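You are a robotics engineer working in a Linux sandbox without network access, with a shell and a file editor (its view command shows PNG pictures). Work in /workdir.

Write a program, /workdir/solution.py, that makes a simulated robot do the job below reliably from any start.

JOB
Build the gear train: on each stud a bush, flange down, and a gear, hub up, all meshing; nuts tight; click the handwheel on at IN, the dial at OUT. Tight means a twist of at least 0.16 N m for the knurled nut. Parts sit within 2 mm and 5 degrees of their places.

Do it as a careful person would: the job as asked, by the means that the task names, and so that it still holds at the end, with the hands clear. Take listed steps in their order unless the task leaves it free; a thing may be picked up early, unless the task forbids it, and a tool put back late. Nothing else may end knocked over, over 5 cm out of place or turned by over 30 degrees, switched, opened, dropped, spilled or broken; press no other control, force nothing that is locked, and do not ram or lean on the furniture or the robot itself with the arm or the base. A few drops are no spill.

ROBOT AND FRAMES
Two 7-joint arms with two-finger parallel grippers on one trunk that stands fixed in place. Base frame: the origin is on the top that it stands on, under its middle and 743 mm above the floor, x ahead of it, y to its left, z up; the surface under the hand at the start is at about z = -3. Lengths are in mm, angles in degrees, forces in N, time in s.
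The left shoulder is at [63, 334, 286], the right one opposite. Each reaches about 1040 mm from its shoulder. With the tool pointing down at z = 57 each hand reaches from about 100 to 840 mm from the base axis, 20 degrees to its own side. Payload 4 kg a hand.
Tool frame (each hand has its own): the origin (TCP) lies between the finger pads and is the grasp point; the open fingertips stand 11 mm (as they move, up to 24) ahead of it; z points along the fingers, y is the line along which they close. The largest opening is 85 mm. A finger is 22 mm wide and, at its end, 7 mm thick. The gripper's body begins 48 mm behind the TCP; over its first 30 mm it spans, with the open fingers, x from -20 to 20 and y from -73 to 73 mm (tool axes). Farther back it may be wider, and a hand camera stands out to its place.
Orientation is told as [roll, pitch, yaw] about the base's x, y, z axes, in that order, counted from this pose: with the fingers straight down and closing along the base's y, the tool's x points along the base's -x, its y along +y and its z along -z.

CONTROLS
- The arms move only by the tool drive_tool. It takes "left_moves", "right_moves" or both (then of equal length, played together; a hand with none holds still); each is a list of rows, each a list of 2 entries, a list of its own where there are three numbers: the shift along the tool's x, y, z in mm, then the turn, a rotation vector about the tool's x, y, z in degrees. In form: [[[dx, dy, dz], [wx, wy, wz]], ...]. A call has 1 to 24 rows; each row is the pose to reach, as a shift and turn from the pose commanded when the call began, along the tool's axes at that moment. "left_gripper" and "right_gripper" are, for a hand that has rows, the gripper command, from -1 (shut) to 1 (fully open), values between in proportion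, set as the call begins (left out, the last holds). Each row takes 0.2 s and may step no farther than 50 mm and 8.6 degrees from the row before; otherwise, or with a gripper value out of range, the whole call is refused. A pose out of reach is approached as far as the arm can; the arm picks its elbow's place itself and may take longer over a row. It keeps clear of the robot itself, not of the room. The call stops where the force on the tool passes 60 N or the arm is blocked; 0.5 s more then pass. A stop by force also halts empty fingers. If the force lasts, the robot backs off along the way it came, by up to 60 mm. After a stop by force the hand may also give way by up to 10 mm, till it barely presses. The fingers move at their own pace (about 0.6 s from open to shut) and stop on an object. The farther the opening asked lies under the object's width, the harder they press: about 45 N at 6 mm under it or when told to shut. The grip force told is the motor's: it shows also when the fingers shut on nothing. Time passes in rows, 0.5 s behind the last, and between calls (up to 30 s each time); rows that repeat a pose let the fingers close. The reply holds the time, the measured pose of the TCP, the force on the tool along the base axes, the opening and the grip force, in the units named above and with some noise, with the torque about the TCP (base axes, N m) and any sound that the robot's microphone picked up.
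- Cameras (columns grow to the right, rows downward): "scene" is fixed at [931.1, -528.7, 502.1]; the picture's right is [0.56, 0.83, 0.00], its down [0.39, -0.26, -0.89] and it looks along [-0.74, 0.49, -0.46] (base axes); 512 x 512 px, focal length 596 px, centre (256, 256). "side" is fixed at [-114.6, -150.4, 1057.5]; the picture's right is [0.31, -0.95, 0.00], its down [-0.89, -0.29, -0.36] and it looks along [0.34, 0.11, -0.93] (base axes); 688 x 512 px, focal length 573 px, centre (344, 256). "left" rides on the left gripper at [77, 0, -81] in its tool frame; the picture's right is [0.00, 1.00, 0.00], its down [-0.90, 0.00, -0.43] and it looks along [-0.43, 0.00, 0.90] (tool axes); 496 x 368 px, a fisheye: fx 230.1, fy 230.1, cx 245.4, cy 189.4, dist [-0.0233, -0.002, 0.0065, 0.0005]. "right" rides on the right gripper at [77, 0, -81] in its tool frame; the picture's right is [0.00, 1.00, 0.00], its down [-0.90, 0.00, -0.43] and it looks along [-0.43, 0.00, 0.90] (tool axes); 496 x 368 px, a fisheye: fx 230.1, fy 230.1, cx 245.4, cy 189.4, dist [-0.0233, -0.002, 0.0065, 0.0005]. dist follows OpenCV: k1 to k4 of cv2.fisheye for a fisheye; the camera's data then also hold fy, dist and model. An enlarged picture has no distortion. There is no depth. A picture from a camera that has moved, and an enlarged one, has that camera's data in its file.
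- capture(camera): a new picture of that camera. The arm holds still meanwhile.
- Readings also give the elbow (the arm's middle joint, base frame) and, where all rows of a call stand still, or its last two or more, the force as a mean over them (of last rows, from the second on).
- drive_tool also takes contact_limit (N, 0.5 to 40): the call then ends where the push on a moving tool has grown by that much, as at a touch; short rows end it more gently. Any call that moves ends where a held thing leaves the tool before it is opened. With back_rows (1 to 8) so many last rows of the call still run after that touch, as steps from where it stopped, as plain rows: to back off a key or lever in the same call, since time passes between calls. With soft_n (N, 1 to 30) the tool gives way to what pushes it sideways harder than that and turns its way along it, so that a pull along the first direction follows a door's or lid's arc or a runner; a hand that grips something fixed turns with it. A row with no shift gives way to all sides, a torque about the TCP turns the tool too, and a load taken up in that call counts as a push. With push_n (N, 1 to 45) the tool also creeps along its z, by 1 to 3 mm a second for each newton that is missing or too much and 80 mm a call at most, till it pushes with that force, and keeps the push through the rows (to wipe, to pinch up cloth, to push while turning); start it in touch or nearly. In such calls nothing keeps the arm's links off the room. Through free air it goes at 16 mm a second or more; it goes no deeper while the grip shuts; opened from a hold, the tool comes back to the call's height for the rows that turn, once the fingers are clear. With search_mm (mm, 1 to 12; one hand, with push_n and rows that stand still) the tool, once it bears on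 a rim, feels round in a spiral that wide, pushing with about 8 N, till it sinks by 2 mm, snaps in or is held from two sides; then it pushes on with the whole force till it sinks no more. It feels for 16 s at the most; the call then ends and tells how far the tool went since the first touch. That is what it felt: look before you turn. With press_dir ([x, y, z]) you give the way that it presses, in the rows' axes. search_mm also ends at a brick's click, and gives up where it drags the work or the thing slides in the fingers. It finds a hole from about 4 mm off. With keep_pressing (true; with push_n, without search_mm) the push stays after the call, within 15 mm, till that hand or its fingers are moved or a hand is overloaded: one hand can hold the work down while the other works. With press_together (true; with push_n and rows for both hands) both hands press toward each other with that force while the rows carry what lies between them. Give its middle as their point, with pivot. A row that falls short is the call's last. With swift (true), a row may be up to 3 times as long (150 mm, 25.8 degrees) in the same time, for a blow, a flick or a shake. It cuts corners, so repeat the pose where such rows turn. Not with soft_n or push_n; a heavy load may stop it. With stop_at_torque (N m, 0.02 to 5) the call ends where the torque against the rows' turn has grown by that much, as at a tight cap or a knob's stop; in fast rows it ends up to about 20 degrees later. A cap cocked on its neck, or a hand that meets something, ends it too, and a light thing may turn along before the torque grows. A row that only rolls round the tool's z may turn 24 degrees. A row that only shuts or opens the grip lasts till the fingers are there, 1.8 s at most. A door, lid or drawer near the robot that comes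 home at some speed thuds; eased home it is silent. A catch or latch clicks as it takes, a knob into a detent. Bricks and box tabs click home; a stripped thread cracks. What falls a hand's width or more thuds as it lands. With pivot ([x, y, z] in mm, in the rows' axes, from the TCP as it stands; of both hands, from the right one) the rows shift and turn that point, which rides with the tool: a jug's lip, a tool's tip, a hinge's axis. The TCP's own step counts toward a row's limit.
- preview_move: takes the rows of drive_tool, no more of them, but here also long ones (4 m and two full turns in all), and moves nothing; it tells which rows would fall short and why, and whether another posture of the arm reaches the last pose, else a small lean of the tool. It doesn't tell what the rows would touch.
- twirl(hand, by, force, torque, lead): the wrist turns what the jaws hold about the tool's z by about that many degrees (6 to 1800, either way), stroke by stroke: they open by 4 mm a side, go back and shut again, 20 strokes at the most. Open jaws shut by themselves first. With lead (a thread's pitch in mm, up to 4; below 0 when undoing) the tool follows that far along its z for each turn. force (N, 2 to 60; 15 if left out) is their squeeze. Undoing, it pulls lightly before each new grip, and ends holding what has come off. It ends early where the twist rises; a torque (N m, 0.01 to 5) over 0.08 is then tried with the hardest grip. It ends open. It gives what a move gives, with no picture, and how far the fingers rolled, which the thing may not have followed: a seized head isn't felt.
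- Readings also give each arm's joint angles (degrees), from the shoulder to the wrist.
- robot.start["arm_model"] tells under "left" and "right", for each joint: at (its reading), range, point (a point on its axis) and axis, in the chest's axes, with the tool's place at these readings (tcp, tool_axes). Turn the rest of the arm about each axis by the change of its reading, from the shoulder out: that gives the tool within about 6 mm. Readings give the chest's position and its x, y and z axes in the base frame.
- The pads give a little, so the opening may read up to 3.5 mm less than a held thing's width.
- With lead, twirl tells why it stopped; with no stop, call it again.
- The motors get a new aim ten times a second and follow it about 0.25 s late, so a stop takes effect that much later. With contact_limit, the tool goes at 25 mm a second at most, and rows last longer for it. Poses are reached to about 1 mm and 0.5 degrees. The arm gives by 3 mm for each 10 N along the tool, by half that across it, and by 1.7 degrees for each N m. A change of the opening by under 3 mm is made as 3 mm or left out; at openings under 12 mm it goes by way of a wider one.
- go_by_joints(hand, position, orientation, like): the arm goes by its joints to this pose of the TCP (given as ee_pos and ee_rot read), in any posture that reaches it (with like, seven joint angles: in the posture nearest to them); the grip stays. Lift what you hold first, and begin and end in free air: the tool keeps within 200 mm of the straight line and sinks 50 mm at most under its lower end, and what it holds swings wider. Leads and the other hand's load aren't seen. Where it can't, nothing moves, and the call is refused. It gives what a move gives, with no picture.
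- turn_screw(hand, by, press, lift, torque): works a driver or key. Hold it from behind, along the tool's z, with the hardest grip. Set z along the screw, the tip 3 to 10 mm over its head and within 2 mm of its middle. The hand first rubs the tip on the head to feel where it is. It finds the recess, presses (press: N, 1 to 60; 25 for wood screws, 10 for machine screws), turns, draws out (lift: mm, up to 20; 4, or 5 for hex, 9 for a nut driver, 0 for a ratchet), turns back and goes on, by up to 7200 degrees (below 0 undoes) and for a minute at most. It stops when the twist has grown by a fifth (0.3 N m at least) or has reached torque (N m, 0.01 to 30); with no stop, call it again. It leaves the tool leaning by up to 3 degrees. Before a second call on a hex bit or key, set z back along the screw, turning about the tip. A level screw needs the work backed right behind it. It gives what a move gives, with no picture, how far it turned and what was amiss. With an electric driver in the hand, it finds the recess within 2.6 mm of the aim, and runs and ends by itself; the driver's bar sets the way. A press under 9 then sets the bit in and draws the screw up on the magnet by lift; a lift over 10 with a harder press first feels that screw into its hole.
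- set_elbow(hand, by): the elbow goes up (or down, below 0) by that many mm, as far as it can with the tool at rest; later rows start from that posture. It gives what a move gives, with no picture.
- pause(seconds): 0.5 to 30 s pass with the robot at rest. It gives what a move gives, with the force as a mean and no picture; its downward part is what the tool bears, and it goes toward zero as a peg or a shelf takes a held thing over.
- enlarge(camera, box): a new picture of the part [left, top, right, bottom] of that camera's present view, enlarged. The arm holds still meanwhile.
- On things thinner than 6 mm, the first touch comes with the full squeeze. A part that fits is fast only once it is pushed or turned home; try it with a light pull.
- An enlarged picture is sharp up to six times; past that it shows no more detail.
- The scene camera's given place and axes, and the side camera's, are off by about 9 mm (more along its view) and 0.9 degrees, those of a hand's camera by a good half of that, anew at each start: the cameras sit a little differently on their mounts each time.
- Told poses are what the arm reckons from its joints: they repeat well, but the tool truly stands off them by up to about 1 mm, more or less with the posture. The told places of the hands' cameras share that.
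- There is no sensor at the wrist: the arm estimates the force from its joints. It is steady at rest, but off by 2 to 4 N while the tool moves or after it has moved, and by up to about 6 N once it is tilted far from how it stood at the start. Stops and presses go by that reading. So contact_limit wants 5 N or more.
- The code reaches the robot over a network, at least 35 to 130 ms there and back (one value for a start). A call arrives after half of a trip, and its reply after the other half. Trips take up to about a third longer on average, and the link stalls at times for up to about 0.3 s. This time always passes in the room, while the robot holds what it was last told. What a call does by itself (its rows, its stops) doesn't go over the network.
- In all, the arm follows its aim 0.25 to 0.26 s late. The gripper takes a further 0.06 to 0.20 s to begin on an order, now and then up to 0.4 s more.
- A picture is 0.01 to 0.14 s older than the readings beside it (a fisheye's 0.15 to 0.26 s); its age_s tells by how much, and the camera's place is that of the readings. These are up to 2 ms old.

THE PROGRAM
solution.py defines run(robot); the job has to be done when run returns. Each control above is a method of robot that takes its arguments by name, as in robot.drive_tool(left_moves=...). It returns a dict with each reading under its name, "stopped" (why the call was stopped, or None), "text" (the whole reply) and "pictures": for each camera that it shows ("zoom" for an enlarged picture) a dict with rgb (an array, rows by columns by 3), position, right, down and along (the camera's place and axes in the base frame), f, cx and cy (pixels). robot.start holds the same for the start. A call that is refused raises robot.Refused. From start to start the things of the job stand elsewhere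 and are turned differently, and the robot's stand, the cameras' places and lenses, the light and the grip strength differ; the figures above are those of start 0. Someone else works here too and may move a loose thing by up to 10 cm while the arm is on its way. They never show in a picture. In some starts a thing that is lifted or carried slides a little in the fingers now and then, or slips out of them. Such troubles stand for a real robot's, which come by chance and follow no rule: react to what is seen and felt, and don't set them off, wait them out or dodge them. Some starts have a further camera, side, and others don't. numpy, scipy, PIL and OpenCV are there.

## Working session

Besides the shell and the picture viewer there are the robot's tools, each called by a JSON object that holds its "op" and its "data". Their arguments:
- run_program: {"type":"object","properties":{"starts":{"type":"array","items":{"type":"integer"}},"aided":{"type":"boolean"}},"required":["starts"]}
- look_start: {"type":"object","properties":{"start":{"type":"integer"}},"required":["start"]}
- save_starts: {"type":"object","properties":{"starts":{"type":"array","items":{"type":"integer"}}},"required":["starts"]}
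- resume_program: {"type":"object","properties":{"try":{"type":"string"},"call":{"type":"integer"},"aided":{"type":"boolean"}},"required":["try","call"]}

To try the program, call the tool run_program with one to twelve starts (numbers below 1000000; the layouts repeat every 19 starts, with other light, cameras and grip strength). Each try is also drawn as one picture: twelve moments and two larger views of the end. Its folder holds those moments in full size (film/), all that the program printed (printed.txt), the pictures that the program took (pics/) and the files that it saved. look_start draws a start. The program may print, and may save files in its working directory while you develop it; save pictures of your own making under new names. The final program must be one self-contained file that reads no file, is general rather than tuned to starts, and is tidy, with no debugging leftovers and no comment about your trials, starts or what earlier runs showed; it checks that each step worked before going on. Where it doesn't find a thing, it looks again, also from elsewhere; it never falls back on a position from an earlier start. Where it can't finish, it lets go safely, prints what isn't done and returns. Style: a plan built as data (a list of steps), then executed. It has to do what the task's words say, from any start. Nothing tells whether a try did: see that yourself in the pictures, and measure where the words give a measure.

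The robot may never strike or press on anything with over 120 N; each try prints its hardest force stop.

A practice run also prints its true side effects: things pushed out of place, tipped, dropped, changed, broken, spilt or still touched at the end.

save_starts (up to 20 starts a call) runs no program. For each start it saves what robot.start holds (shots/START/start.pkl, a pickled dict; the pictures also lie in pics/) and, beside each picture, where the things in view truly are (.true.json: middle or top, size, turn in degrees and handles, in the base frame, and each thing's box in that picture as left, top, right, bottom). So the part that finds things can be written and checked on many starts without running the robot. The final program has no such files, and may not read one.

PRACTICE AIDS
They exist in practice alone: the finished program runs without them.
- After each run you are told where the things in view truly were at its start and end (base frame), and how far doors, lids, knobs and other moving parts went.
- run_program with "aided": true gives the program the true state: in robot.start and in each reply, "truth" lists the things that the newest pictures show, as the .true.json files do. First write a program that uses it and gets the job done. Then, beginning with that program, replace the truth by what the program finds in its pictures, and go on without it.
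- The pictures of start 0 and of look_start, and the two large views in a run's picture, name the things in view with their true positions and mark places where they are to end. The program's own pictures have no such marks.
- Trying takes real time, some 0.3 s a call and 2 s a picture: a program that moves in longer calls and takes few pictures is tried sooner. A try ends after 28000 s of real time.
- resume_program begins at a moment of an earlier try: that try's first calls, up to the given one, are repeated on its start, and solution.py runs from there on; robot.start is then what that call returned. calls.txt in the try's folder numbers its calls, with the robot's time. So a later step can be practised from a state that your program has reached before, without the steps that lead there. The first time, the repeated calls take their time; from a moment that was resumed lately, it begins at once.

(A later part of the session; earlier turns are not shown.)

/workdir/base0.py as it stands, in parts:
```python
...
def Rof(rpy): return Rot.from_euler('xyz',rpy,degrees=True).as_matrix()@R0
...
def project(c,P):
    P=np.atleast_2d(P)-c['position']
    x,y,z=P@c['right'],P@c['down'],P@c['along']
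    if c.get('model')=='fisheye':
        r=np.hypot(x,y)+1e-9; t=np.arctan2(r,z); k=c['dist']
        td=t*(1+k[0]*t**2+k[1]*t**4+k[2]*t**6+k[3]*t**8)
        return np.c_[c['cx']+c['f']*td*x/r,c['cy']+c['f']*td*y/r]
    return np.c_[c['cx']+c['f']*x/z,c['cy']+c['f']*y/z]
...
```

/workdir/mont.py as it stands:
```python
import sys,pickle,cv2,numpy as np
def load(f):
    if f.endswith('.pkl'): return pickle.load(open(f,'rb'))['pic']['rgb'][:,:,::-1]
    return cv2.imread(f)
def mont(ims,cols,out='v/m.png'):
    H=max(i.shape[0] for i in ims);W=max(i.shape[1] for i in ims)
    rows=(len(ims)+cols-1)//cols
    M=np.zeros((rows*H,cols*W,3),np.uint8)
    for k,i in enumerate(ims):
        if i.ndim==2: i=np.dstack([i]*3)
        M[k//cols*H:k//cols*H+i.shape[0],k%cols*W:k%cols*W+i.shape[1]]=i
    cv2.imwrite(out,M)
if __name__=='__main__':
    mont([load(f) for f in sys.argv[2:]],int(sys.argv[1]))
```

View /workdir/v/m.png

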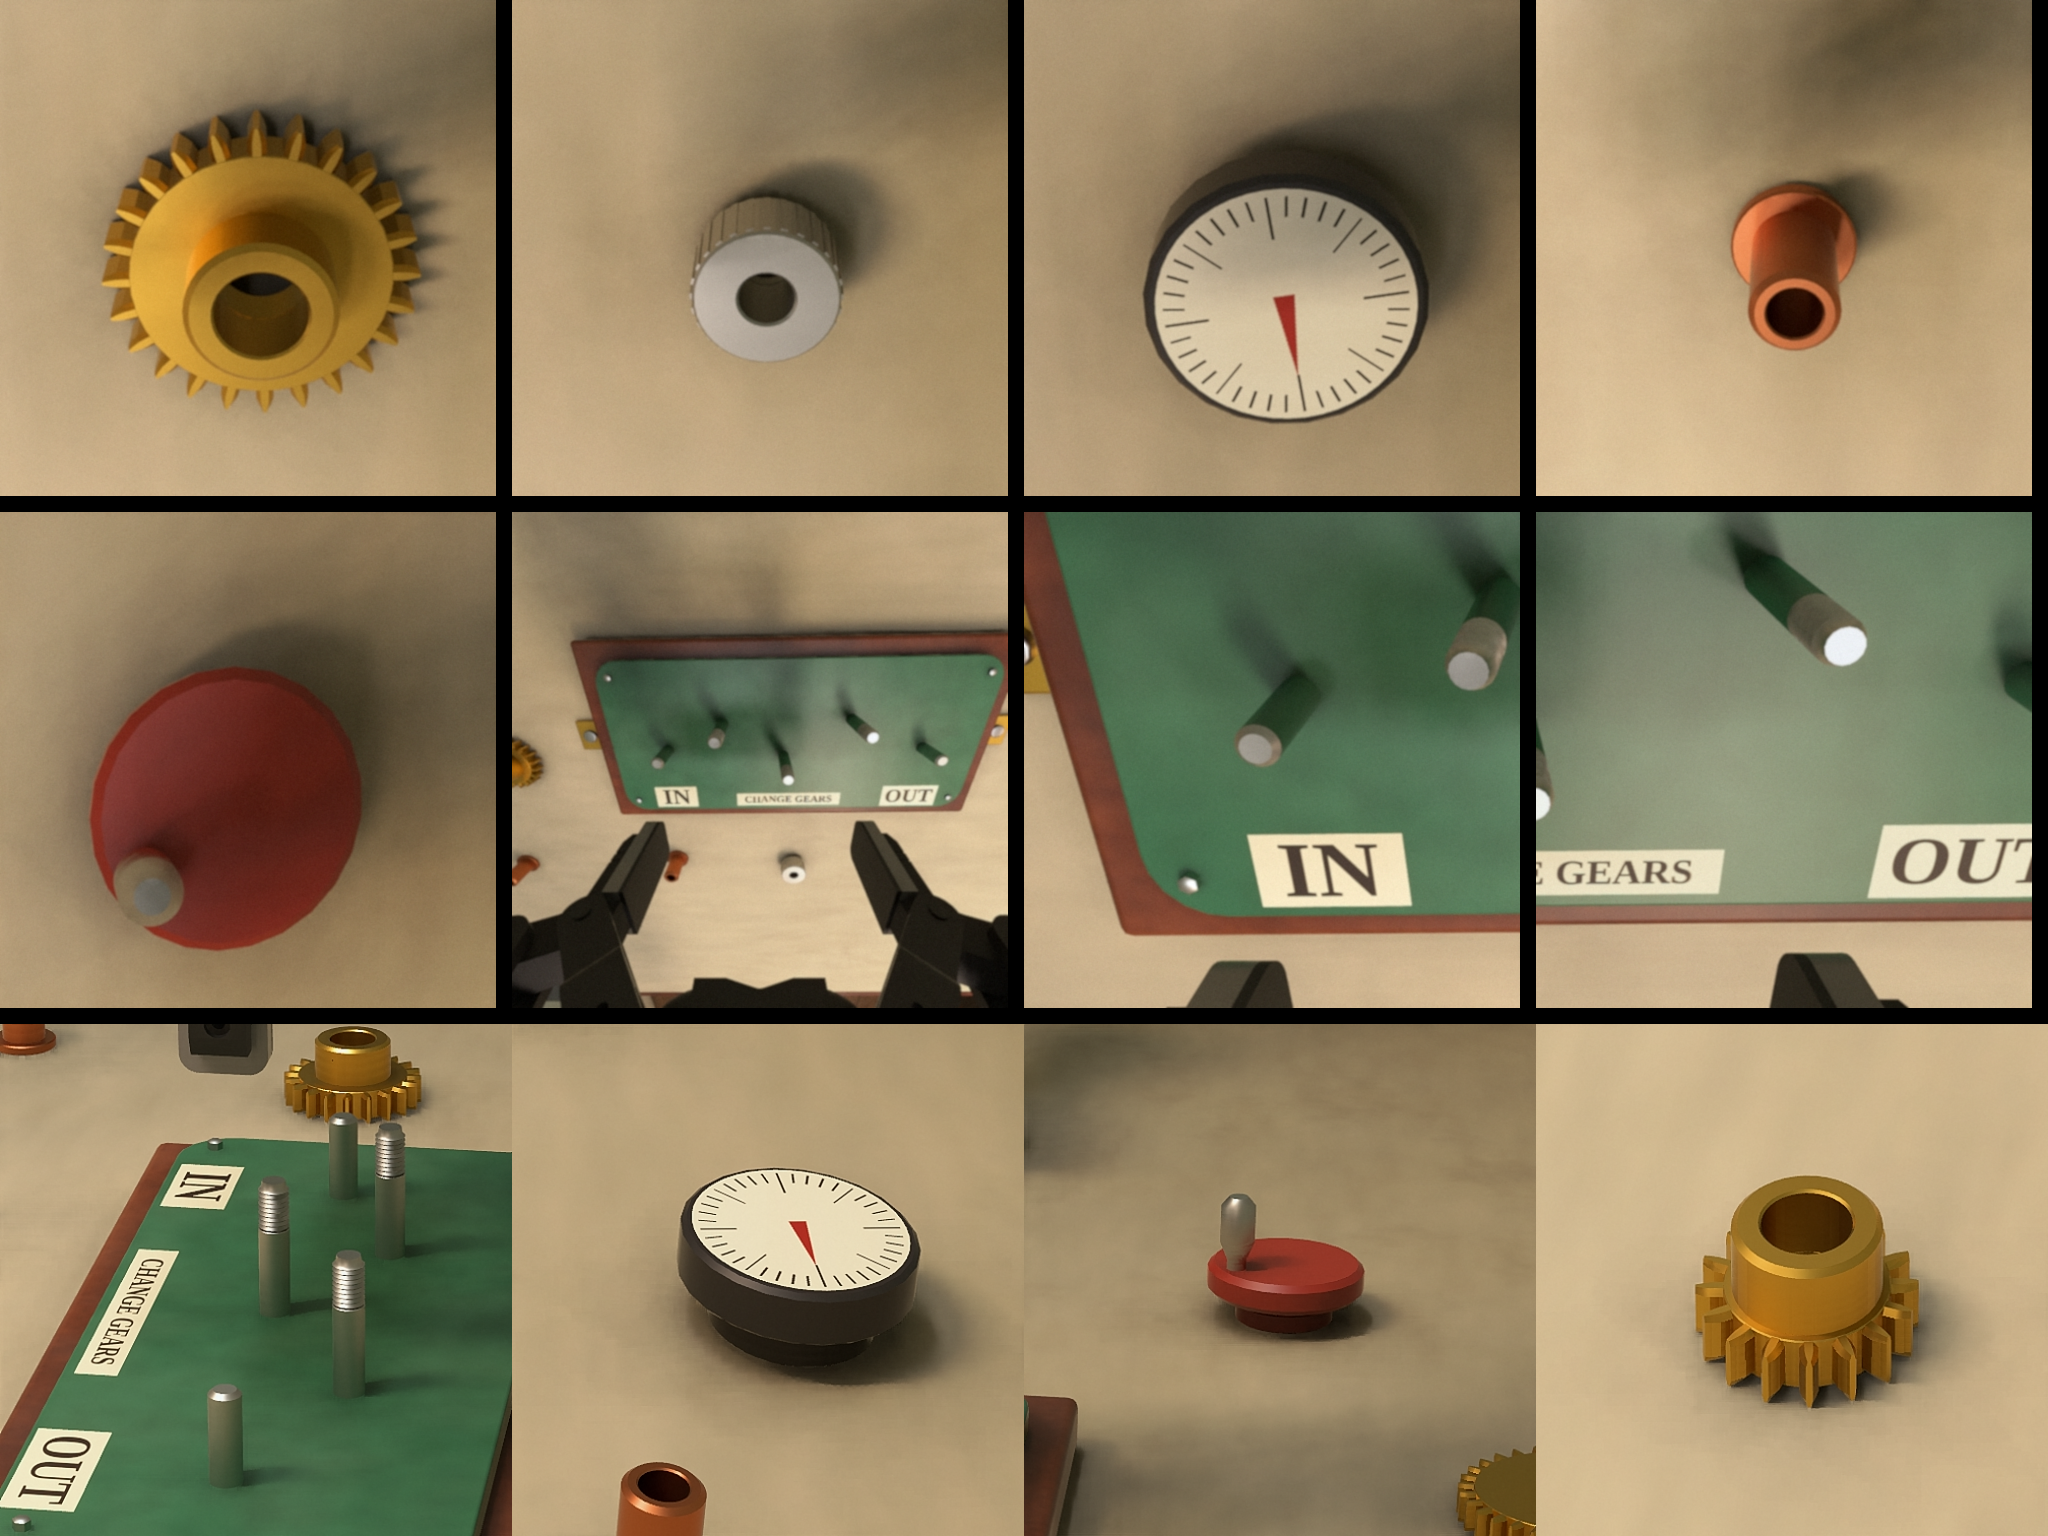

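```bash
cd /workdir; cat > devlib.py <<'E'
import json,pickle,numpy as np,cv2
from scipy.optimize import least_squares
from base0 import *
from mont import mont
def start(s): return pickle.load(open(f'shots/{s}/start.pkl','rb'))
def truth(s,cam='scene'): return json.load(open(f'shots/{s}/pics/000_{cam}.true.json'))['things']
def adj(c,x):
    R=Rot.from_rotvec(x[3:6]).as_matrix(); c=dict(c)
    c['position']=c['position']+x[:3]
    for k in('right','down','along'): c[k]=R@c[k]
    return c
def truecam(s,cam):
    c=start(s)['pictures'][cam]; H,W=c['rgb'].shape[:2]
    T=[t for t in truth(s,cam) if t.get('box') and t['name'] not in('handwheel','calculator','pen pot') and min(t['box'])>1 and t['box'][2]<W-2 and t['box'][3]<H-2]
    P=np.array([t['centre'] for t in T]); P[:,2]-=2; U=np.array([[(t['box'][0]+t['box'][2])/2,(t['box'][1]+t['box'][3])/2] for t in T])
    r=least_squares(lambda x:np.r_[(project(adj(c,x),P)-U).ravel(),x[:3]/9,x[3:]/.015],np.zeros(6),loss='soft_l1')
    return adj(c,r.x)
def ortho(c,o,a,b,na,nb):
    A,Bq=np.meshgrid(np.arange(na),np.arange(nb))
    P=np.array(o)+A.reshape(-1,1)*np.array(a)+Bq.reshape(-1,1)*np.array(b)
    U=project(c,P).astype(np.float32).reshape(nb,na,2)
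    return cv2.remap(c['rgb'][:,:,::-1].copy(),U[...,0],U[...,1],cv2.INTER_CUBIC)
E
python3 - <<'E'
from devlib import *
ims=[]
for s,cam in [(26,'scene'),(7,'side'),(14,'side'),(17,'scene')]:
    c=truecam(s,cam); print(c['position'])
    im=ortho(c,[-400,0,900],[1,0,0],[0,0,-1],500,950)
    for x in range(0,500,50): cv2.line(im,(x,0),(x,950),(0,255,255) if x==400 else (160,160,0),1)
    for z in range(0,950,100): cv2.line(im,(0,z),(500,z),(160,160,0),1); cv2.putText(im,str(900-z),(0,z),0,.4,(255,255,255))
    ims.append(im)
mont(ims,4)
E
```

```text
[  208.19904252 -1088.24355158   690.29853002]
[-497.2611672   859.33582812 1081.0390435 ]
[ -14.78628461 -303.37212012 1357.66259564]
[ 245.57080524 1077.11460705  357.63245369]
```

View /workdir/v/m.png

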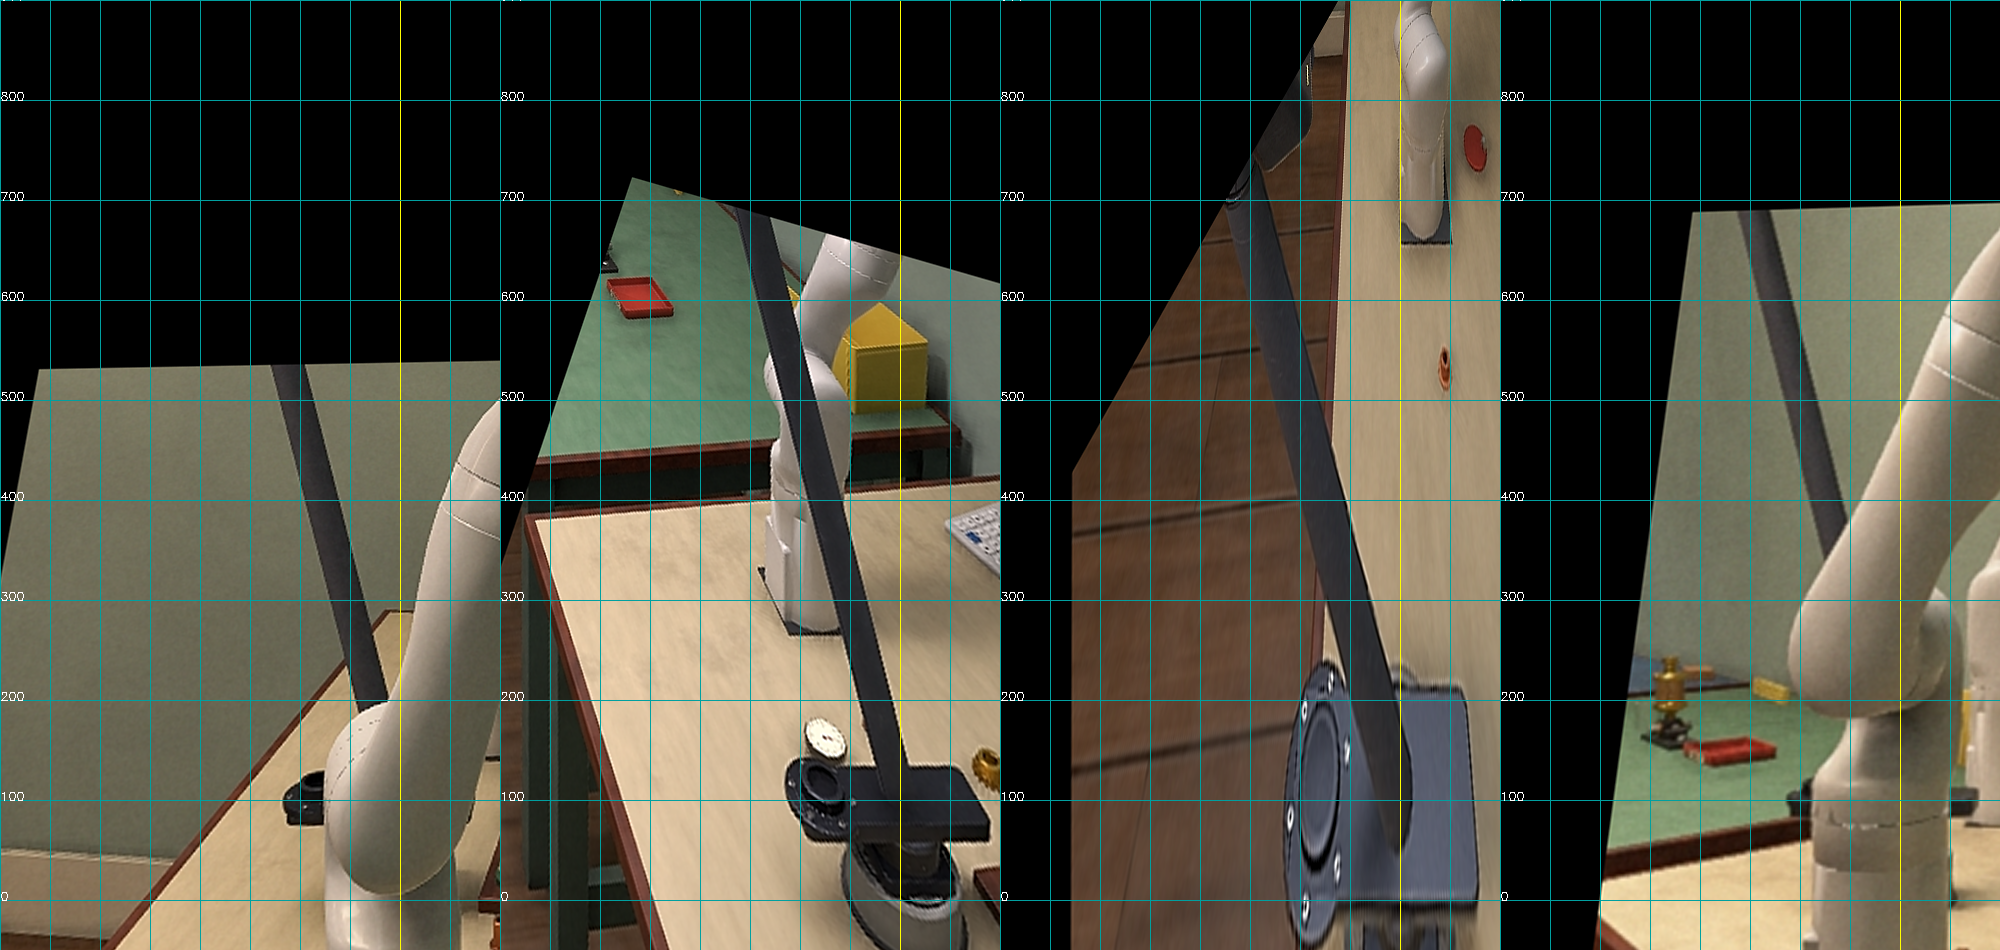

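```bash
cd /workdir; python3 - <<'E'
from devlib import *
ims=[]
for s,cam in [(13,'side'),(2,'side'),(12,'side')]:
  for z in (0,-743):
    c=truecam(s,cam)
    im=ortho(c,[1200,1200,z],[0,-3.5,0],[-3.5,0,0],660,600)
    for x in range(-800,1300,200): 
        v=int((1200-x)/3.5); cv2.line(im,(0,v),(660,v),(160,160,0),1); cv2.putText(im,str(x),(0,v),0,.4,(255,255,255))
        cv2.line(im,(v,0),(v,600),(160,160,0),1); cv2.putText(im,str(x),(v,10),0,.4,(255,255,255))
    ims.append(im)
mont(ims[::2]+ims[1::2],3)
# compare layouts
for s in range(19):
    A=[t for t in truth(s) if t['name'] not in('calculator','pen pot')];Bq=[t for t in truth(s+19) if t['name'] not in('calculator','pen pot')]
    a=np.array([t['centre'][:2] for t in A])@[1,1j];b=np.array([t['centre'][:2] for t in Bq])@[1,1j]
    r=np.sum((b-b.mean())*np.conj(a-a.mean()));r/=abs(r)
    print(s,round(np.degrees(np.angle(r))),np.round(b.mean()-r*a.mean()),np.abs((b-b.mean())-r*(a-a.mean())).max().round(1))
E
```

```text
0 0 0j 0.0
1 0 -0j 0.9
2 45 (208-82j) 0.8
3 0 0j 0.0
4 -90 (196+352j) 1.2
5 0 (100+1j) 0.0
6 0 0j 1.0
7 0 0j 0.0
8 0 0j 0.0
9 0 0j 0.0
10 0 0j 0.0
11 0 0j 0.0
12 -90 (369+337j) 0.7
13 0 0j 0.0
14 0 0j 0.0
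15 0 0j 0.0
16 0 0j 0.0
17 0 0j 0.0
18 0 0j 0.0
```

View /workdir/v/m.png

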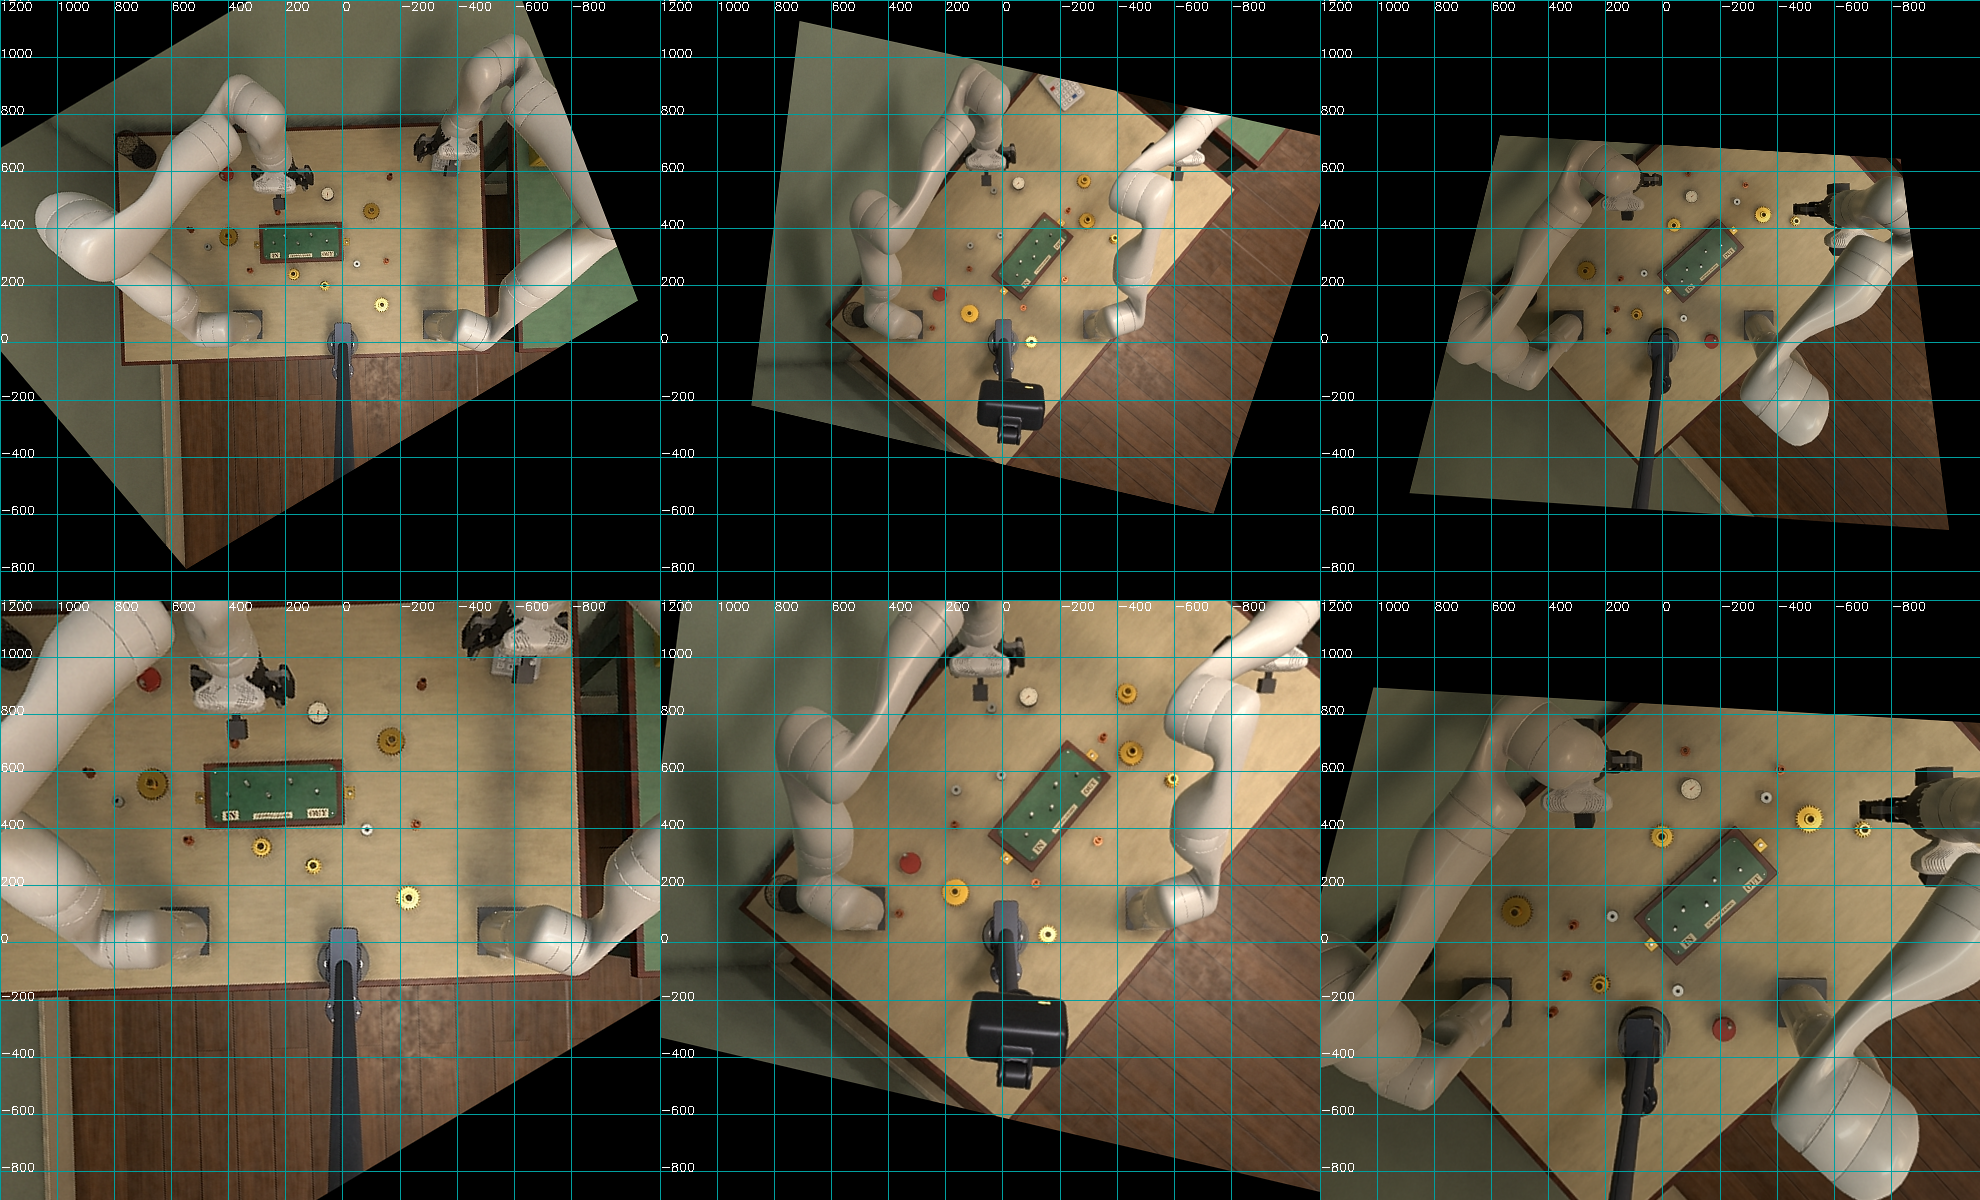

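{"op": "save_starts", "data": {"starts": [38,39,40,41,42,43,44,45,46,47,48,49,50,51,52,53,54,55,56]}}

```text
shots/38: start.pkl, pics/000_scene.true.json, pics/000_right.true.json, pics/000_left.true.json, pics/000_side.true.json
shots/39: start.pkl, pics/000_scene.true.json, pics/000_right.true.json, pics/000_left.true.json, pics/000_side.true.json
shots/40: start.pkl, pics/000_scene.true.json, pics/000_right.true.json, pics/000_left.true.json, pics/000_side.true.json
shots/41: start.pkl, pics/000_scene.true.json, pics/000_right.true.json, pics/000_left.true.json, pics/000_side.true.json
shots/42: start.pkl, pics/000_scene.true.json, pics/000_right.true.json, pics/000_left.true.json, pics/000_side.true.json
shots/43: start.pkl, pics/000_scene.true.json, pics/000_right.true.json, pics/000_left.true.json, pics/000_side.true.json
shots/44: start.pkl, pics/000_scene.true.json, pics/000_right.true.json, pics/000_left.true.json, pics/000_side.true.json
shots/45: start.pkl, pics/000_scene.true.json, pics/000_right.true.json, pics/000_left.true.json, pics/000_side.true.json
shots/46: start.pkl, pics/000_scene.true.json, pics/000_right.true.json, pics/000_left.true.json, pics/000_side.true.json
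shots/47: start.pkl, pics/000_scene.true.json, pics/000_right.true.json, pics/000_left.true.json, pics/000_side.true.json
shots/48: start.pkl, pics/000_scene.true.json, pics/000_right.true.json, pics/000_left.true.json, pics/000_side.true.json
shots/49: start.pkl, pics/000_scene.true.json, pics/000_right.true.json, pics/000_left.true.json, pics/000_side.true.json
shots/50: start.pkl, pics/000_scene.true.json, pics/000_right.true.json, pics/000_left.true.json, pics/000_side.true.json
shots/51: start.pkl, pics/000_scene.true.json, pics/000_right.true.json, pics/000_left.true.json, pics/000_side.true.json
shots/52: start.pkl, pics/000_scene.true.json, pics/000_right.true.json, pics/000_left.true.json, pics/000_side.true.json
shots/53: start.pkl, pics/000_scene.true.json, pics/000_right.true.json, pics/000_left.true.json, pics/000_side.true.json
shots/54: start.pkl, pics/000_scene.true.json, pics/000_right.true.json, pics/000_left.true.json, pics/000_side.true.json
shots/55: start.pkl, pics/000_scene.true.json, pics/000_right.true.json, pics/000_left.true.json, pics/000_side.true.json
shots/56: start.pkl, pics/000_scene.true.json, pics/000_right.true.json, pics/000_left.true.json, pics/000_side.true.json
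```

{"op": "save_starts", "data": {"starts": [57,58,59,60,61,62,63,64,65,66,67,68,69,70,71,72,73,74,75]}}

```text
shots/57: start.pkl, pics/000_scene.true.json, pics/000_right.true.json, pics/000_left.true.json, pics/000_side.true.json
shots/58: start.pkl, pics/000_scene.true.json, pics/000_right.true.json, pics/000_left.true.json, pics/000_side.true.json
shots/59: start.pkl, pics/000_scene.true.json, pics/000_right.true.json, pics/000_left.true.json, pics/000_side.true.json
shots/60: start.pkl, pics/000_scene.true.json, pics/000_right.true.json, pics/000_left.true.json, pics/000_side.true.json
shots/61: start.pkl, pics/000_scene.true.json, pics/000_right.true.json, pics/000_left.true.json, pics/000_side.true.json
shots/62: start.pkl, pics/000_scene.true.json, pics/000_right.true.json, pics/000_left.true.json, pics/000_side.true.json
shots/63: start.pkl, pics/000_scene.true.json, pics/000_right.true.json, pics/000_left.true.json, pics/000_side.true.json
shots/64: start.pkl, pics/000_scene.true.json, pics/000_right.true.json, pics/000_left.true.json, pics/000_side.true.json
shots/65: start.pkl, pics/000_scene.true.json, pics/000_right.true.json, pics/000_left.true.json, pics/000_side.true.json
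shots/66: start.pkl, pics/000_scene.true.json, pics/000_right.true.json, pics/000_left.true.json, pics/000_side.true.json
shots/67: start.pkl, pics/000_scene.true.json, pics/000_right.true.json, pics/000_left.true.json, pics/000_side.true.json
shots/68: start.pkl, pics/000_scene.true.json, pics/000_right.true.json, pics/000_left.true.json, pics/000_side.true.json
shots/69: start.pkl, pics/000_scene.true.json, pics/000_right.true.json, pics/000_left.true.json, pics/000_side.true.json
shots/70: start.pkl, pics/000_scene.true.json, pics/000_right.true.json, pics/000_left.true.json, pics/000_side.true.json
shots/71: start.pkl, pics/000_scene.true.json, pics/000_right.true.json, pics/000_left.true.json, pics/000_side.true.json
shots/72: start.pkl, pics/000_scene.true.json, pics/000_right.true.json, pics/000_left.true.json, pics/000_side.true.json
shots/73: start.pkl, pics/000_scene.true.json, pics/000_right.true.json, pics/000_left.true.json, pics/000_side.true.json
shots/74: start.pkl, pics/000_scene.true.json, pics/000_right.true.json, pics/000_left.true.json, pics/000_side.true.json
shots/75: start.pkl, pics/000_scene.true.json, pics/000_right.true.json, pics/000_left.true.json, pics/000_side.true.json
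```

```bash
cd /workdir; python3 - <<'E'
from devlib import *
for s in range(19):
  out=[]
  for k in (1,2,3):
    A=[t for t in truth(s) if t['name'] not in('calculator','pen pot')];Bq=[t for t in truth(s+19*k) if t['name'] not in('calculator','pen pot')]
    a=np.array([t['centre'][:2] for t in A])@[1,1j];b=np.array([t['centre'][:2] for t in Bq])@[1,1j]
    r=np.sum((b-b.mean())*np.conj(a-a.mean()));r/=abs(r)
    out.append(f"{s+19*k}: {round(np.degrees(np.angle(r)))} {np.round(b.mean()-r*a.mean())} {'side' in start(s+19*k)['pictures']}")
  print(s,out)
E
```

```text
0 ['19: 0 0j True', '38: 0 0j True', '57: 0 0j True']
1 ['20: 0 -0j True', '39: 90 (266-233j) True', '58: 90 (266-233j) True']
2 ['21: 45 (208-82j) True', '40: 0 0j True', '59: 45 (208-82j) True']
3 ['22: 0 0j True', '41: 0 (-0-0j) True', '60: 0 0j True']
4 ['23: -90 (196+352j) True', '42: 0 0j True', '61: -90 (196+352j) True']
5 ['24: 0 (100+1j) True', '43: 0 (100+1j) True', '62: 0 0j True']
6 ['25: 0 0j True', '44: 0 0j True', '63: 0 0j True']
7 ['26: 0 0j True', '45: 0 0j True', '64: 0 0j True']
8 ['27: 0 0j True', '46: 0 0j True', '65: 0 0j True']
9 ['28: 0 0j True', '47: -45 (115+396j) True', '66: 0 0j True']
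10 ['29: 0 0j True', '48: 0 (-0-0j) True', '67: 0 0j True']
11 ['30: 0 0j True', '49: 0 0j True', '68: 0 -0j True']
12 ['31: -90 (369+337j) True', '50: 0 0j True', '69: 0 0j True']
13 ['32: 0 0j True', '51: 0 0j True', '70: 0 0j True']
14 ['33: 0 0j True', '52: 0 0j True', '71: 0 (-0-0j) True']
15 ['34: 0 0j True', '53: 90 (377-328j) True', '72: 0 0j True']
16 ['35: 0 0j True', '54: 0 0j True', '73: 45 (259-577j) True']
17 ['36: 0 0j True', '55: 0 (-67-74j) True', '74: 0 0j True']
18 ['37: 0 0j True', '56: 0 0j True', '75: 0 0j True']
```

```bash
cd /workdir; python3 - <<'E'
from devlib import *
np.set_printoptions(precision=3,suppress=True,linewidth=150)
for s in (0,8):
  d=start(s)
  for h in('left','right'):
    m=d['arm_model'][h]
    P=np.array(m['point'])+d['chest position'];A=np.array(m['axis']);A/=np.linalg.norm(A,axis=1)[:,None]
    t=np.array(m['tcp'])+d['chest position'];T=np.array(m['tool_axes']).T
    for j in range(7):
        R=Rot.from_rotvec(-A[j]*np.radians(m['at'][j])).as_matrix()
        P[j+1:]=(P[j+1:]-P[j])@R.T+P[j];A[j+1:]=A[j+1:]@R.T;t=R@(t-P[j])+P[j];T=R@T
    print(h);print(np.c_[P,A]);print(t,T.ravel())
for s in range(0,19): d=start(s); print(s,d['left_joint angles'],d['right_joint angles'])
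o=[]
for s in range(76):
  d=start(s)
  for h in('left','right'):
    c=d['pictures'][h];R=Rof(d[h+'_ee_rot'])
    o.append(np.r_[R.T@(c['position']-d[h+'_ee_pos']),R.T@c['along']*100,R.T@c['right']*100])
o=np.array(o);print(o[::2].mean(0),o[::2].std(0));print(o[1::2].mean(0),o[1::2].std(0))
E
```

```text
left
[[  60.1    330.     157.5      0.       0.      -1.   ]
 [  60.056  335.353  285.8      0.       1.       0.   ]
 [  60.114  341.729  496.266   -0.       0.       1.   ]
 [  60.032  335.376  706.594   -0.       1.      -0.   ]
 [  60.045  328.983  915.068   -0.       0.       1.   ]
 [  60.051  328.823 1021.009   -0.       1.       0.   ]
 [  60.107  328.655 1188.409    0.       0.       1.   ]]
[  60.139  328.73  1330.509] [-1. -0.  0.  0. -1.  0.  0.  0.  1.]
right
[[  60.1   -330.     157.5      0.       0.       1.   ]
 [  60.136 -335.371  285.8      0.       1.       0.   ]
 [  60.142 -341.761  496.19     0.      -0.      -1.   ]
 [  60.144 -335.377  706.588    0.       1.      -0.   ]
 [  60.168 -328.991  915.033    0.      -0.      -1.   ]
 [  60.139 -328.846 1020.907    0.       1.      -0.   ]
 [  60.135 -328.649 1188.307   -0.      -0.      -1.   ]]
[  60.109 -328.656 1330.407] [-1. -0.  0.  0. -1.  0.  0.  0.  1.]
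left
[[  60.2    330.     157.4      0.       0.      -1.   ]
 [  60.223  335.4    285.7      0.       1.       0.   ]
 [  60.189  341.731  496.128    0.       0.       1.   ]
 [  60.188  335.357  706.493    0.       1.       0.   ]
 [  60.24   329.017  914.934    0.       0.       1.   ]
 [  60.173  328.837 1020.824    0.       1.       0.   ]
 [  60.157  328.65  1188.324    0.       0.       1.   ]]
[  60.144  328.612 1330.324] [-1. -0.  0.  0. -1.  0.  0.  0.  1.]
right
[[  60.2   -330.     157.4      0.       0.       1.   ]
 [  60.174 -335.341  285.7     -0.       1.       0.   ]
 [  60.146 -341.761  496.093   -0.       0.      -1.   ]
 [  60.147 -335.426  706.46    -0.       1.      -0.   ]
 [  60.14  -329.058  914.854    0.      -0.      -1.   ]
 [  60.113 -328.9   1020.802   -0.       1.      -0.   ]
 [  60.007 -328.689 1188.202    0.      -0.      -1.   ]]
[  59.978 -328.596 1330.302] [-1.  0. -0. -0. -1.  0. -0.  0.  1.]
0 [33.3, 26.9, -7.2, 60.6, 3.3, 92.8, 140.4] [113.8, -30.5, 67.9, 98.2, 28.1, 93.8, 133.0]
1 [2.8, 14.1, -26.5, 86.5, 6.3, 80.7, 150.4] [-1.6, 15.5, -33.1, 87.7, 8.5, 79.2, 148.0]
2 [31.9, 24.9, -6.4, 64.1, 2.7, 91.0, 142.4] [18.6, 30.7, 56.0, 85.9, -25.7, 77.1, -140.6]
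3 [42.6, 31.5, 2.5, 53.2, -1.3, 95.3, 139.4] [5.1, 8.5, 36.6, 92.9, -5.0, 80.2, -147.9]
4 [-14.4, 16.3, -26.7, 92.7, 7.7, 72.8, 166.3] [12.1, 25.2, -29.1, 85.3, 12.5, 72.8, 137.4]
5 [-31.9, 22.3, 10.6, 81.2, -4.1, 76.9, -137.4] [50.3, 25.5, 0.4, 75.5, -0.2, 79.1, 130.1]
6 [-17.8, 27.8, -48.2, 86.5, 21.1, 75.1, 147.3] [-10.0, 14.3, -41.0, 86.3, 9.4, 83.0, 148.7]
7 [-31.0, 36.9, -70.8, 79.6, 34.6, 87.1, 142.7] [4.2, 22.0, -33.5, 89.3, 12.5, 72.5, 140.3]
8 [-0.2, 18.2, -36.0, 84.1, 10.7, 81.1, 143.9] [-37.9, 38.0, -80.4, 90.6, 37.7, 83.5, 135.1]
9 [30.7, 41.1, -9.6, 51.2, 6.4, 88.1, 141.9] [-3.0, 18.8, 42.3, 78.6, -12.7, 87.2, -135.6]
10 [-14.6, 16.9, 27.1, 88.6, -7.9, 76.3, -137.3] [47.4, 20.3, 1.7, 76.5, -0.6, 83.3, 134.4]
11 [1.7, 22.9, -36.8, 91.0, 14.3, 70.8, 138.9] [0.9, 16.3, -32.6, 82.7, 8.8, 83.6, 146.6]
12 [21.2, 37.1, -18.9, 60.1, 11.4, 84.5, 142.4] [36.8, 24.0, 72.5, 82.9, -22.8, 89.4, -145.6]
13 [-0.9, 20.6, -37.2, 91.2, 12.8, 72.5, 141.6] [-21.3, 32.5, -50.4, 84.2, 25.3, 75.1, 148.8]
14 [-26.4, 26.7, -52.9, 92.6, 22.2, 71.8, 149.4] [-31.5, 30.0, -69.6, 80.8, 28.0, 87.9, 143.6]
15 [-39.2, 36.2, -79.7, 90.7, 35.9, 83.4, 137.2] [16.0, 26.0, -26.1, 82.5, 11.7, 74.1, 136.9]
16 [-46.9, 37.0, -88.7, 90.2, 37.1, 89.0, 137.7] [42.8, 16.1, 0.1, 78.1, 0.0, 85.9, 137.6]
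17 [-19.3, 27.3, -48.8, 87.4, 20.9, 74.8, 148.1] [-3.5, 21.1, -40.8, 91.1, 14.2, 73.2, 140.4]
18 [2.3, 21.4, -38.4, 81.0, 13.3, 82.1, 139.5] [-52.1, 39.6, -92.9, 95.6, 39.7, 87.5, 136.2]
[ 77.374   0.045 -82.114 -43.014   0.013  90.277  -0.002 100.     -0.015] [0.301 0.17  0.403 0.094 0.12  0.046 0.106 0.    0.109]
[ 78.037  -0.215 -82.02  -43.013   0.018  90.277  -0.002 100.     -0.022] [0.29  0.161 0.2   0.09  0.117 0.042 0.1   0.    0.109]
```

```bash
mkdir -p /workdir/src; cd /workdir; cat > src/a_head.py <<'E'
"""Builds the gear train: bushes, gears, knurled nuts, handwheel and dial.

Lengths are in mm, angles in degrees, places in the base frame unless told otherwise.
"""
import itertools
from dataclasses import dataclass, field

import cv2
import numpy as np
from scipy import ndimage
from scipy.optimize import least_squares
from scipy.spatial.transform import Rotation

UP = np.array([0.0, 0.0, 1.0])
POINTING_DOWN = np.diag([-1.0, 1.0, -1.0])


class Trouble(Exception):
    """A step did not work out this time."""


# ---------------------------------------------------------------- geometry

def unit(v):
    return v / (np.linalg.norm(v, axis=-1, keepdims=True) + 1e-12)


def turn(vector):
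    return Rotation.from_rotvec(vector, degrees=True).as_matrix()


def turn_vector(matrix):
    return Rotation.from_matrix(matrix).as_rotvec(degrees=True)


def apply(matrices, vectors):
    return (matrices @ np.asarray(vectors, float)[..., None])[..., 0]


def tool_axes(yaw, lean=0.0):
    """Tool axes for a yaw, and a lean about the closing line that lifts the camera's side."""
    yaw, lean = np.broadcast_arrays(np.asarray(yaw, float), np.asarray(lean, float))
    return turn(yaw[..., None] * UP) @ turn(lean[..., None] * [0, 1, 0]) @ POINTING_DOWN


def heading(angle):
    angle = np.radians(angle)
    return np.stack([np.cos(angle), np.sin(angle), np.zeros_like(angle)], -1)


def bearing(v):
    return np.degrees(np.arctan2(v[..., 1], v[..., 0]))


def apart(a, b):
    """Distance as seen from above."""
    return np.linalg.norm(np.asarray(a)[..., :2] - np.asarray(b)[..., :2], axis=-1)


def combinations(*choices):
    """Every combination of the choices, as one flat array for each of them."""
    return [grid.ravel() for grid in np.meshgrid(*choices, indexing="ij")]


E
cat > src/b_arm.py <<'E'
# ---------------------------------------------------------------- arm model

# Spheres that cover a stretched arm: joints before it, sideways, height over the shoulder, radius.
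ARM_SPHERES = np.array([
    (0, 0, -250, 56), (0, 0, -200, 56), (0, 0, -150, 54), (0, 0, -100, 54), (1, -14, -50, 56),
    (1, -22, 0, 56), (2, 34, 0, 56), (2, 42, 65, 52), (2, 28, 130, 54), (2, 12, 185, 54),
    (3, 12, 240, 54), (3, 28, 295, 54), (3, 42, 355, 52), (3, 34, 421, 56), (4, -24, 421, 56),
    (4, -32, 480, 48), (4, -20, 535, 46), (4, -4, 585, 44), (5, 0, 635, 44), (5, 16, 685, 44),
    (5, 24, 735, 46), (6, -26, 735, 46), (6, -18, 785, 44), (6, 0, 830, 44)], float)
COLUMN = 6      # so many of them stand over the arm's foot
FOREARM = 17    # from this one on they can meet that column
# Spheres that cover the gripper's body and the cameras, in the tool frame.
HAND_SPHERES = np.array([
    (0, 0, -175, 46), (0, 0, -140, 45), (0, 0, -108, 43), (0, -18, -68, 24), (0, 18, -68, 24),
    (52, -26, -160, 27), (52, 26, -160, 27), (82, 0, -92, 30)], float)


def fingertip(opening):
    """How far the fingertips stand ahead of the TCP."""
    return float(np.interp(opening, [0, 15, 30, 45, 60, 72, 85],
                           [24.3, 24.0, 23.0, 21.2, 18.3, 15.2, 11.0]))


def finger_spheres(opening):
    tip, y = fingertip(opening), opening / 2
    one = np.array([
        (-7, y + 3.5, tip - 4, 5), (7, y + 3.5, tip - 4, 5), (0, y + 3.5, tip - 20, 11.5),
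        (0, y + 10, tip - 42, 16), (0, 30 + 0.55 * y, tip - 64, 20), (0, 46, -80, 22)])
    return np.vstack([one, one * [1, -1, 1, 1]])


class Arm:
    """Kinematics of one arm, for whole batches of postures at a time."""

    def __init__(self, name, model, chest):
        self.name = name
        self.low, self.high = np.array(model["range"]).T
        points = np.vstack([model["point"], model["tcp"]]) + chest
        axes = unit(np.vstack([model["axis"], model["tool_axes"]]))
        for j, angle in enumerate(model["at"]):
            back = turn(-angle * axes[j])
            points[j + 1:] = (points[j + 1:] - points[j]) @ back.T + points[j]
            axes[j + 1:] = axes[j + 1:] @ back.T
        self.points, self.tcp = points[:7], points[7]
        self.axes, self.hand = axes[:7], Rotation.from_matrix(axes[7:].T).as_matrix()
        self.shoulder = np.r_[points[0, :2], points[1, 2]]
        self.lengths = np.diff(points[[1, 3, 5, 7], 2])
        side = np.sign(self.shoulder[1])
        self.body = self.shoulder + ARM_SPHERES[:, :3] * [0, side, 1]

    def links(self, q):
        """Turn and shift of the foot and each link, away from the stretched arm."""
        q = np.atleast_2d(q)
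        turns, shifts = [np.tile(np.eye(3), (len(q), 1, 1))], [np.zeros((len(q), 3))]
        for j in range(7):
            step = turn(q[:, j, None] * self.axes[j])
            shifts.append(shifts[-1] + apply(turns[-1], self.points[j] - step @ self.points[j]))
            turns.append(turns[-1] @ step)
        return np.stack(turns, 1), np.stack(shifts, 1)

    def tool(self, q):
        turns, shifts = self.links(q)
        return turns[:, 7] @ self.tcp + shifts[:, 7], turns[:, 7] @ self.hand

    def spheres(self, q, opening, load=None):
        """Centres and radii of the spheres that cover the arm and, if given, its load."""
        turns, shifts = self.links(q)
        link = ARM_SPHERES[:, 0].astype(int)
        hand = np.vstack([HAND_SPHERES, finger_spheres(opening)] + ([] if load is None else [load]))
        stretched = hand[:, :3] @ self.hand.T + self.tcp
        centres = [apply(turns[:, link], self.body) + shifts[:, link],
                   stretched @ turns[:, 7].transpose(0, 2, 1) + shifts[:, 7:]]
        return np.concatenate(centres, 1), np.r_[ARM_SPHERES[:, 3], hand[:, 3]]

    def slack(self, q):
        """How far the nearest joint is from its stop."""
        return np.minimum(q - self.low, self.high - q).min(-1)

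    def follow(self, q, places, axes, rounds=5):
        """The postures next to q that give these tool poses, and which of them do."""
        q = np.array(q, float, ndmin=2)
        for _ in range(rounds):
            turns, shifts = self.links(q)
            tcp = turns[:, 7] @ self.tcp + shifts[:, 7]
            twist = turn_vector(axes @ (turns[:, 7] @ self.hand).transpose(0, 2, 1))
            miss = np.hstack([places - tcp, 300 * np.radians(twist)])
            spin = apply(turns[:, :7], self.axes)
            lever = tcp[:, None] - apply(turns[:, :7], self.points) - shifts[:, :7]
            rates = np.concatenate([np.cross(spin, lever), 300 * spin], 2)
            normal = rates.transpose(0, 2, 1) @ rates + 30 * np.eye(6)
            q += np.clip(np.degrees(rates @ np.linalg.solve(normal, miss[..., None]))[..., 0], -25, 25)
        return q, (np.linalg.norm(miss, axis=1) < 1) & (self.slack(q) > 2)

    def postures(self, places, axes, swivels=(0, -25, 25, -50, 50, -75, 75)):
        """All kinds of postures for a batch of tool poses, and the pose that each one serves."""
        upper, fore, hand = self.lengths
        reach = places - hand * axes[:, :, 2] - self.shoulder
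        span = np.linalg.norm(reach, axis=1)
        index, swivel = combinations(np.flatnonzero((span > 240) & (span < upper + fore - 3)),
                                     np.radians(swivels))
        if not len(index):
            return np.zeros((0, 7)), index
        reach, span = reach[index], span[index, None]
        along = reach / span
        level = unit(np.cross(along, UP))
        out = np.cos(swivel)[:, None] * np.cross(level, along) + np.sin(swivel)[:, None] * level
        cosine = (upper ** 2 + span ** 2 - fore ** 2) / (2 * upper * span)
        first = cosine * along + np.sqrt(1 - cosine ** 2) * out
        second = unit(reach - upper * first)
        hinge = unit(np.cross(first, second))
        bend = np.degrees(np.arccos(np.sum(first * second, 1, keepdims=True)))
        forearm = np.stack([np.cross(hinge, second), hinge, second], 1)
        shoulders = self.ball_joint(np.stack([np.cross(hinge, first), hinge, first], 2))
        wrists = self.ball_joint(forearm @ axes[index] @ self.hand.T)
        q = np.vstack([np.hstack([s, bend, w]) for s in shoulders for w in wrists])
        q, index = q * np.sign(self.axes.sum(1)), np.tile(index, 4)
        keep = self.slack(q) > 0
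        if not keep.any():
            return q[keep], index[keep]
        q, good = self.follow(q[keep], places[index[keep]], axes[index[keep]], 4)
        return q[good], index[keep][good]

    @staticmethod
    def ball_joint(m):
        """Both sets of z, y, z angles that make up these turns."""
        a = np.arctan2(m[:, 1, 2], m[:, 0, 2])
        rest = np.cos(a)[:, None] * m[:, 1] - np.sin(a)[:, None] * m[:, 0]
        one = np.degrees([a, np.arccos(np.clip(m[:, 2, 2], -1, 1)), np.arctan2(rest[:, 0], rest[:, 1])]).T
        return one, (one * [1, -1, 1] + [0, 180, 0]) % 360 - 180


E
cat src/a_head.py src/b_arm.py > lib_t.py
python3 - <<'E'
from devlib import *
from lib_t import *
import time
ims=[]
for s,cam in [(7,'side'),(13,'side'),(17,'scene'),(18,'scene')]:
    d=start(s);c=truecam(s,cam)
    im=cv2.resize(c['rgb'][:,:,::-1],None,fx=1.5,fy=1.5,interpolation=cv2.INTER_CUBIC)
    for h in('left','right'):
        A=Arm(h,d['arm_model'][h],d['chest position'])
        q=np.array(d[h+'_joint angles'])
        p,R=A.tool(q); 
        t=time.time();Q,i=A.postures(p,R);print(p,d[h+'_ee_pos'],len(Q),time.time()-t,np.abs(Q-q).max(1).min())
        C,r=A.spheres(q,85)
        for u,P,rr in zip(project(c,C[0]),C[0],r):
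            cv2.circle(im,tuple((u*1.5).astype(int).tolist()),int(1.5*rr*c['f']/((P-c['position'])@c['along'])),(0,255,0),1)
    ims.append(im)
mont(ims,2)
E
```

```text
[[513.64214511 270.40436329 304.37036457]] [513.9, 271.0, 304.1] 25 0.0016121864318847656 7.343140138476855
[[ 441.48410499 -128.94662901  274.40836341]] [441.8, -128.5, 275.0] 24 0.0012586116790771484 19.45034857024538
[[435.46149843 146.72101392 278.72550003]] [435.3, 147.5, 278.5] 23 0.0013577938079833984 18.7000718169389
[[ 521.76664173 -254.46822836  256.23273778]] [521.6, -254.1, 255.9] 25 0.0012891292572021484 4.130966907292105
[[490.68673986 233.53922502 272.40663035]] [490.6, 233.6, 272.4] 25 0.0013751983642578125 2.2599178219064555
[[ 434.66875643 -149.09246752  280.602658  ]] [434.9, -148.8, 281.3] 23 0.0012524127960205078 15.46311810721459
[[443.01496335 123.29010159 327.87507124]] [443.3, 122.7, 327.9] 24 0.0014448165893554688 15.35932617657884
[[ 436.57024939 -324.63639158  294.95375723]] [435.9, -324.8, 294.9] 24 0.0012865066528320312 2.678914264411759
```

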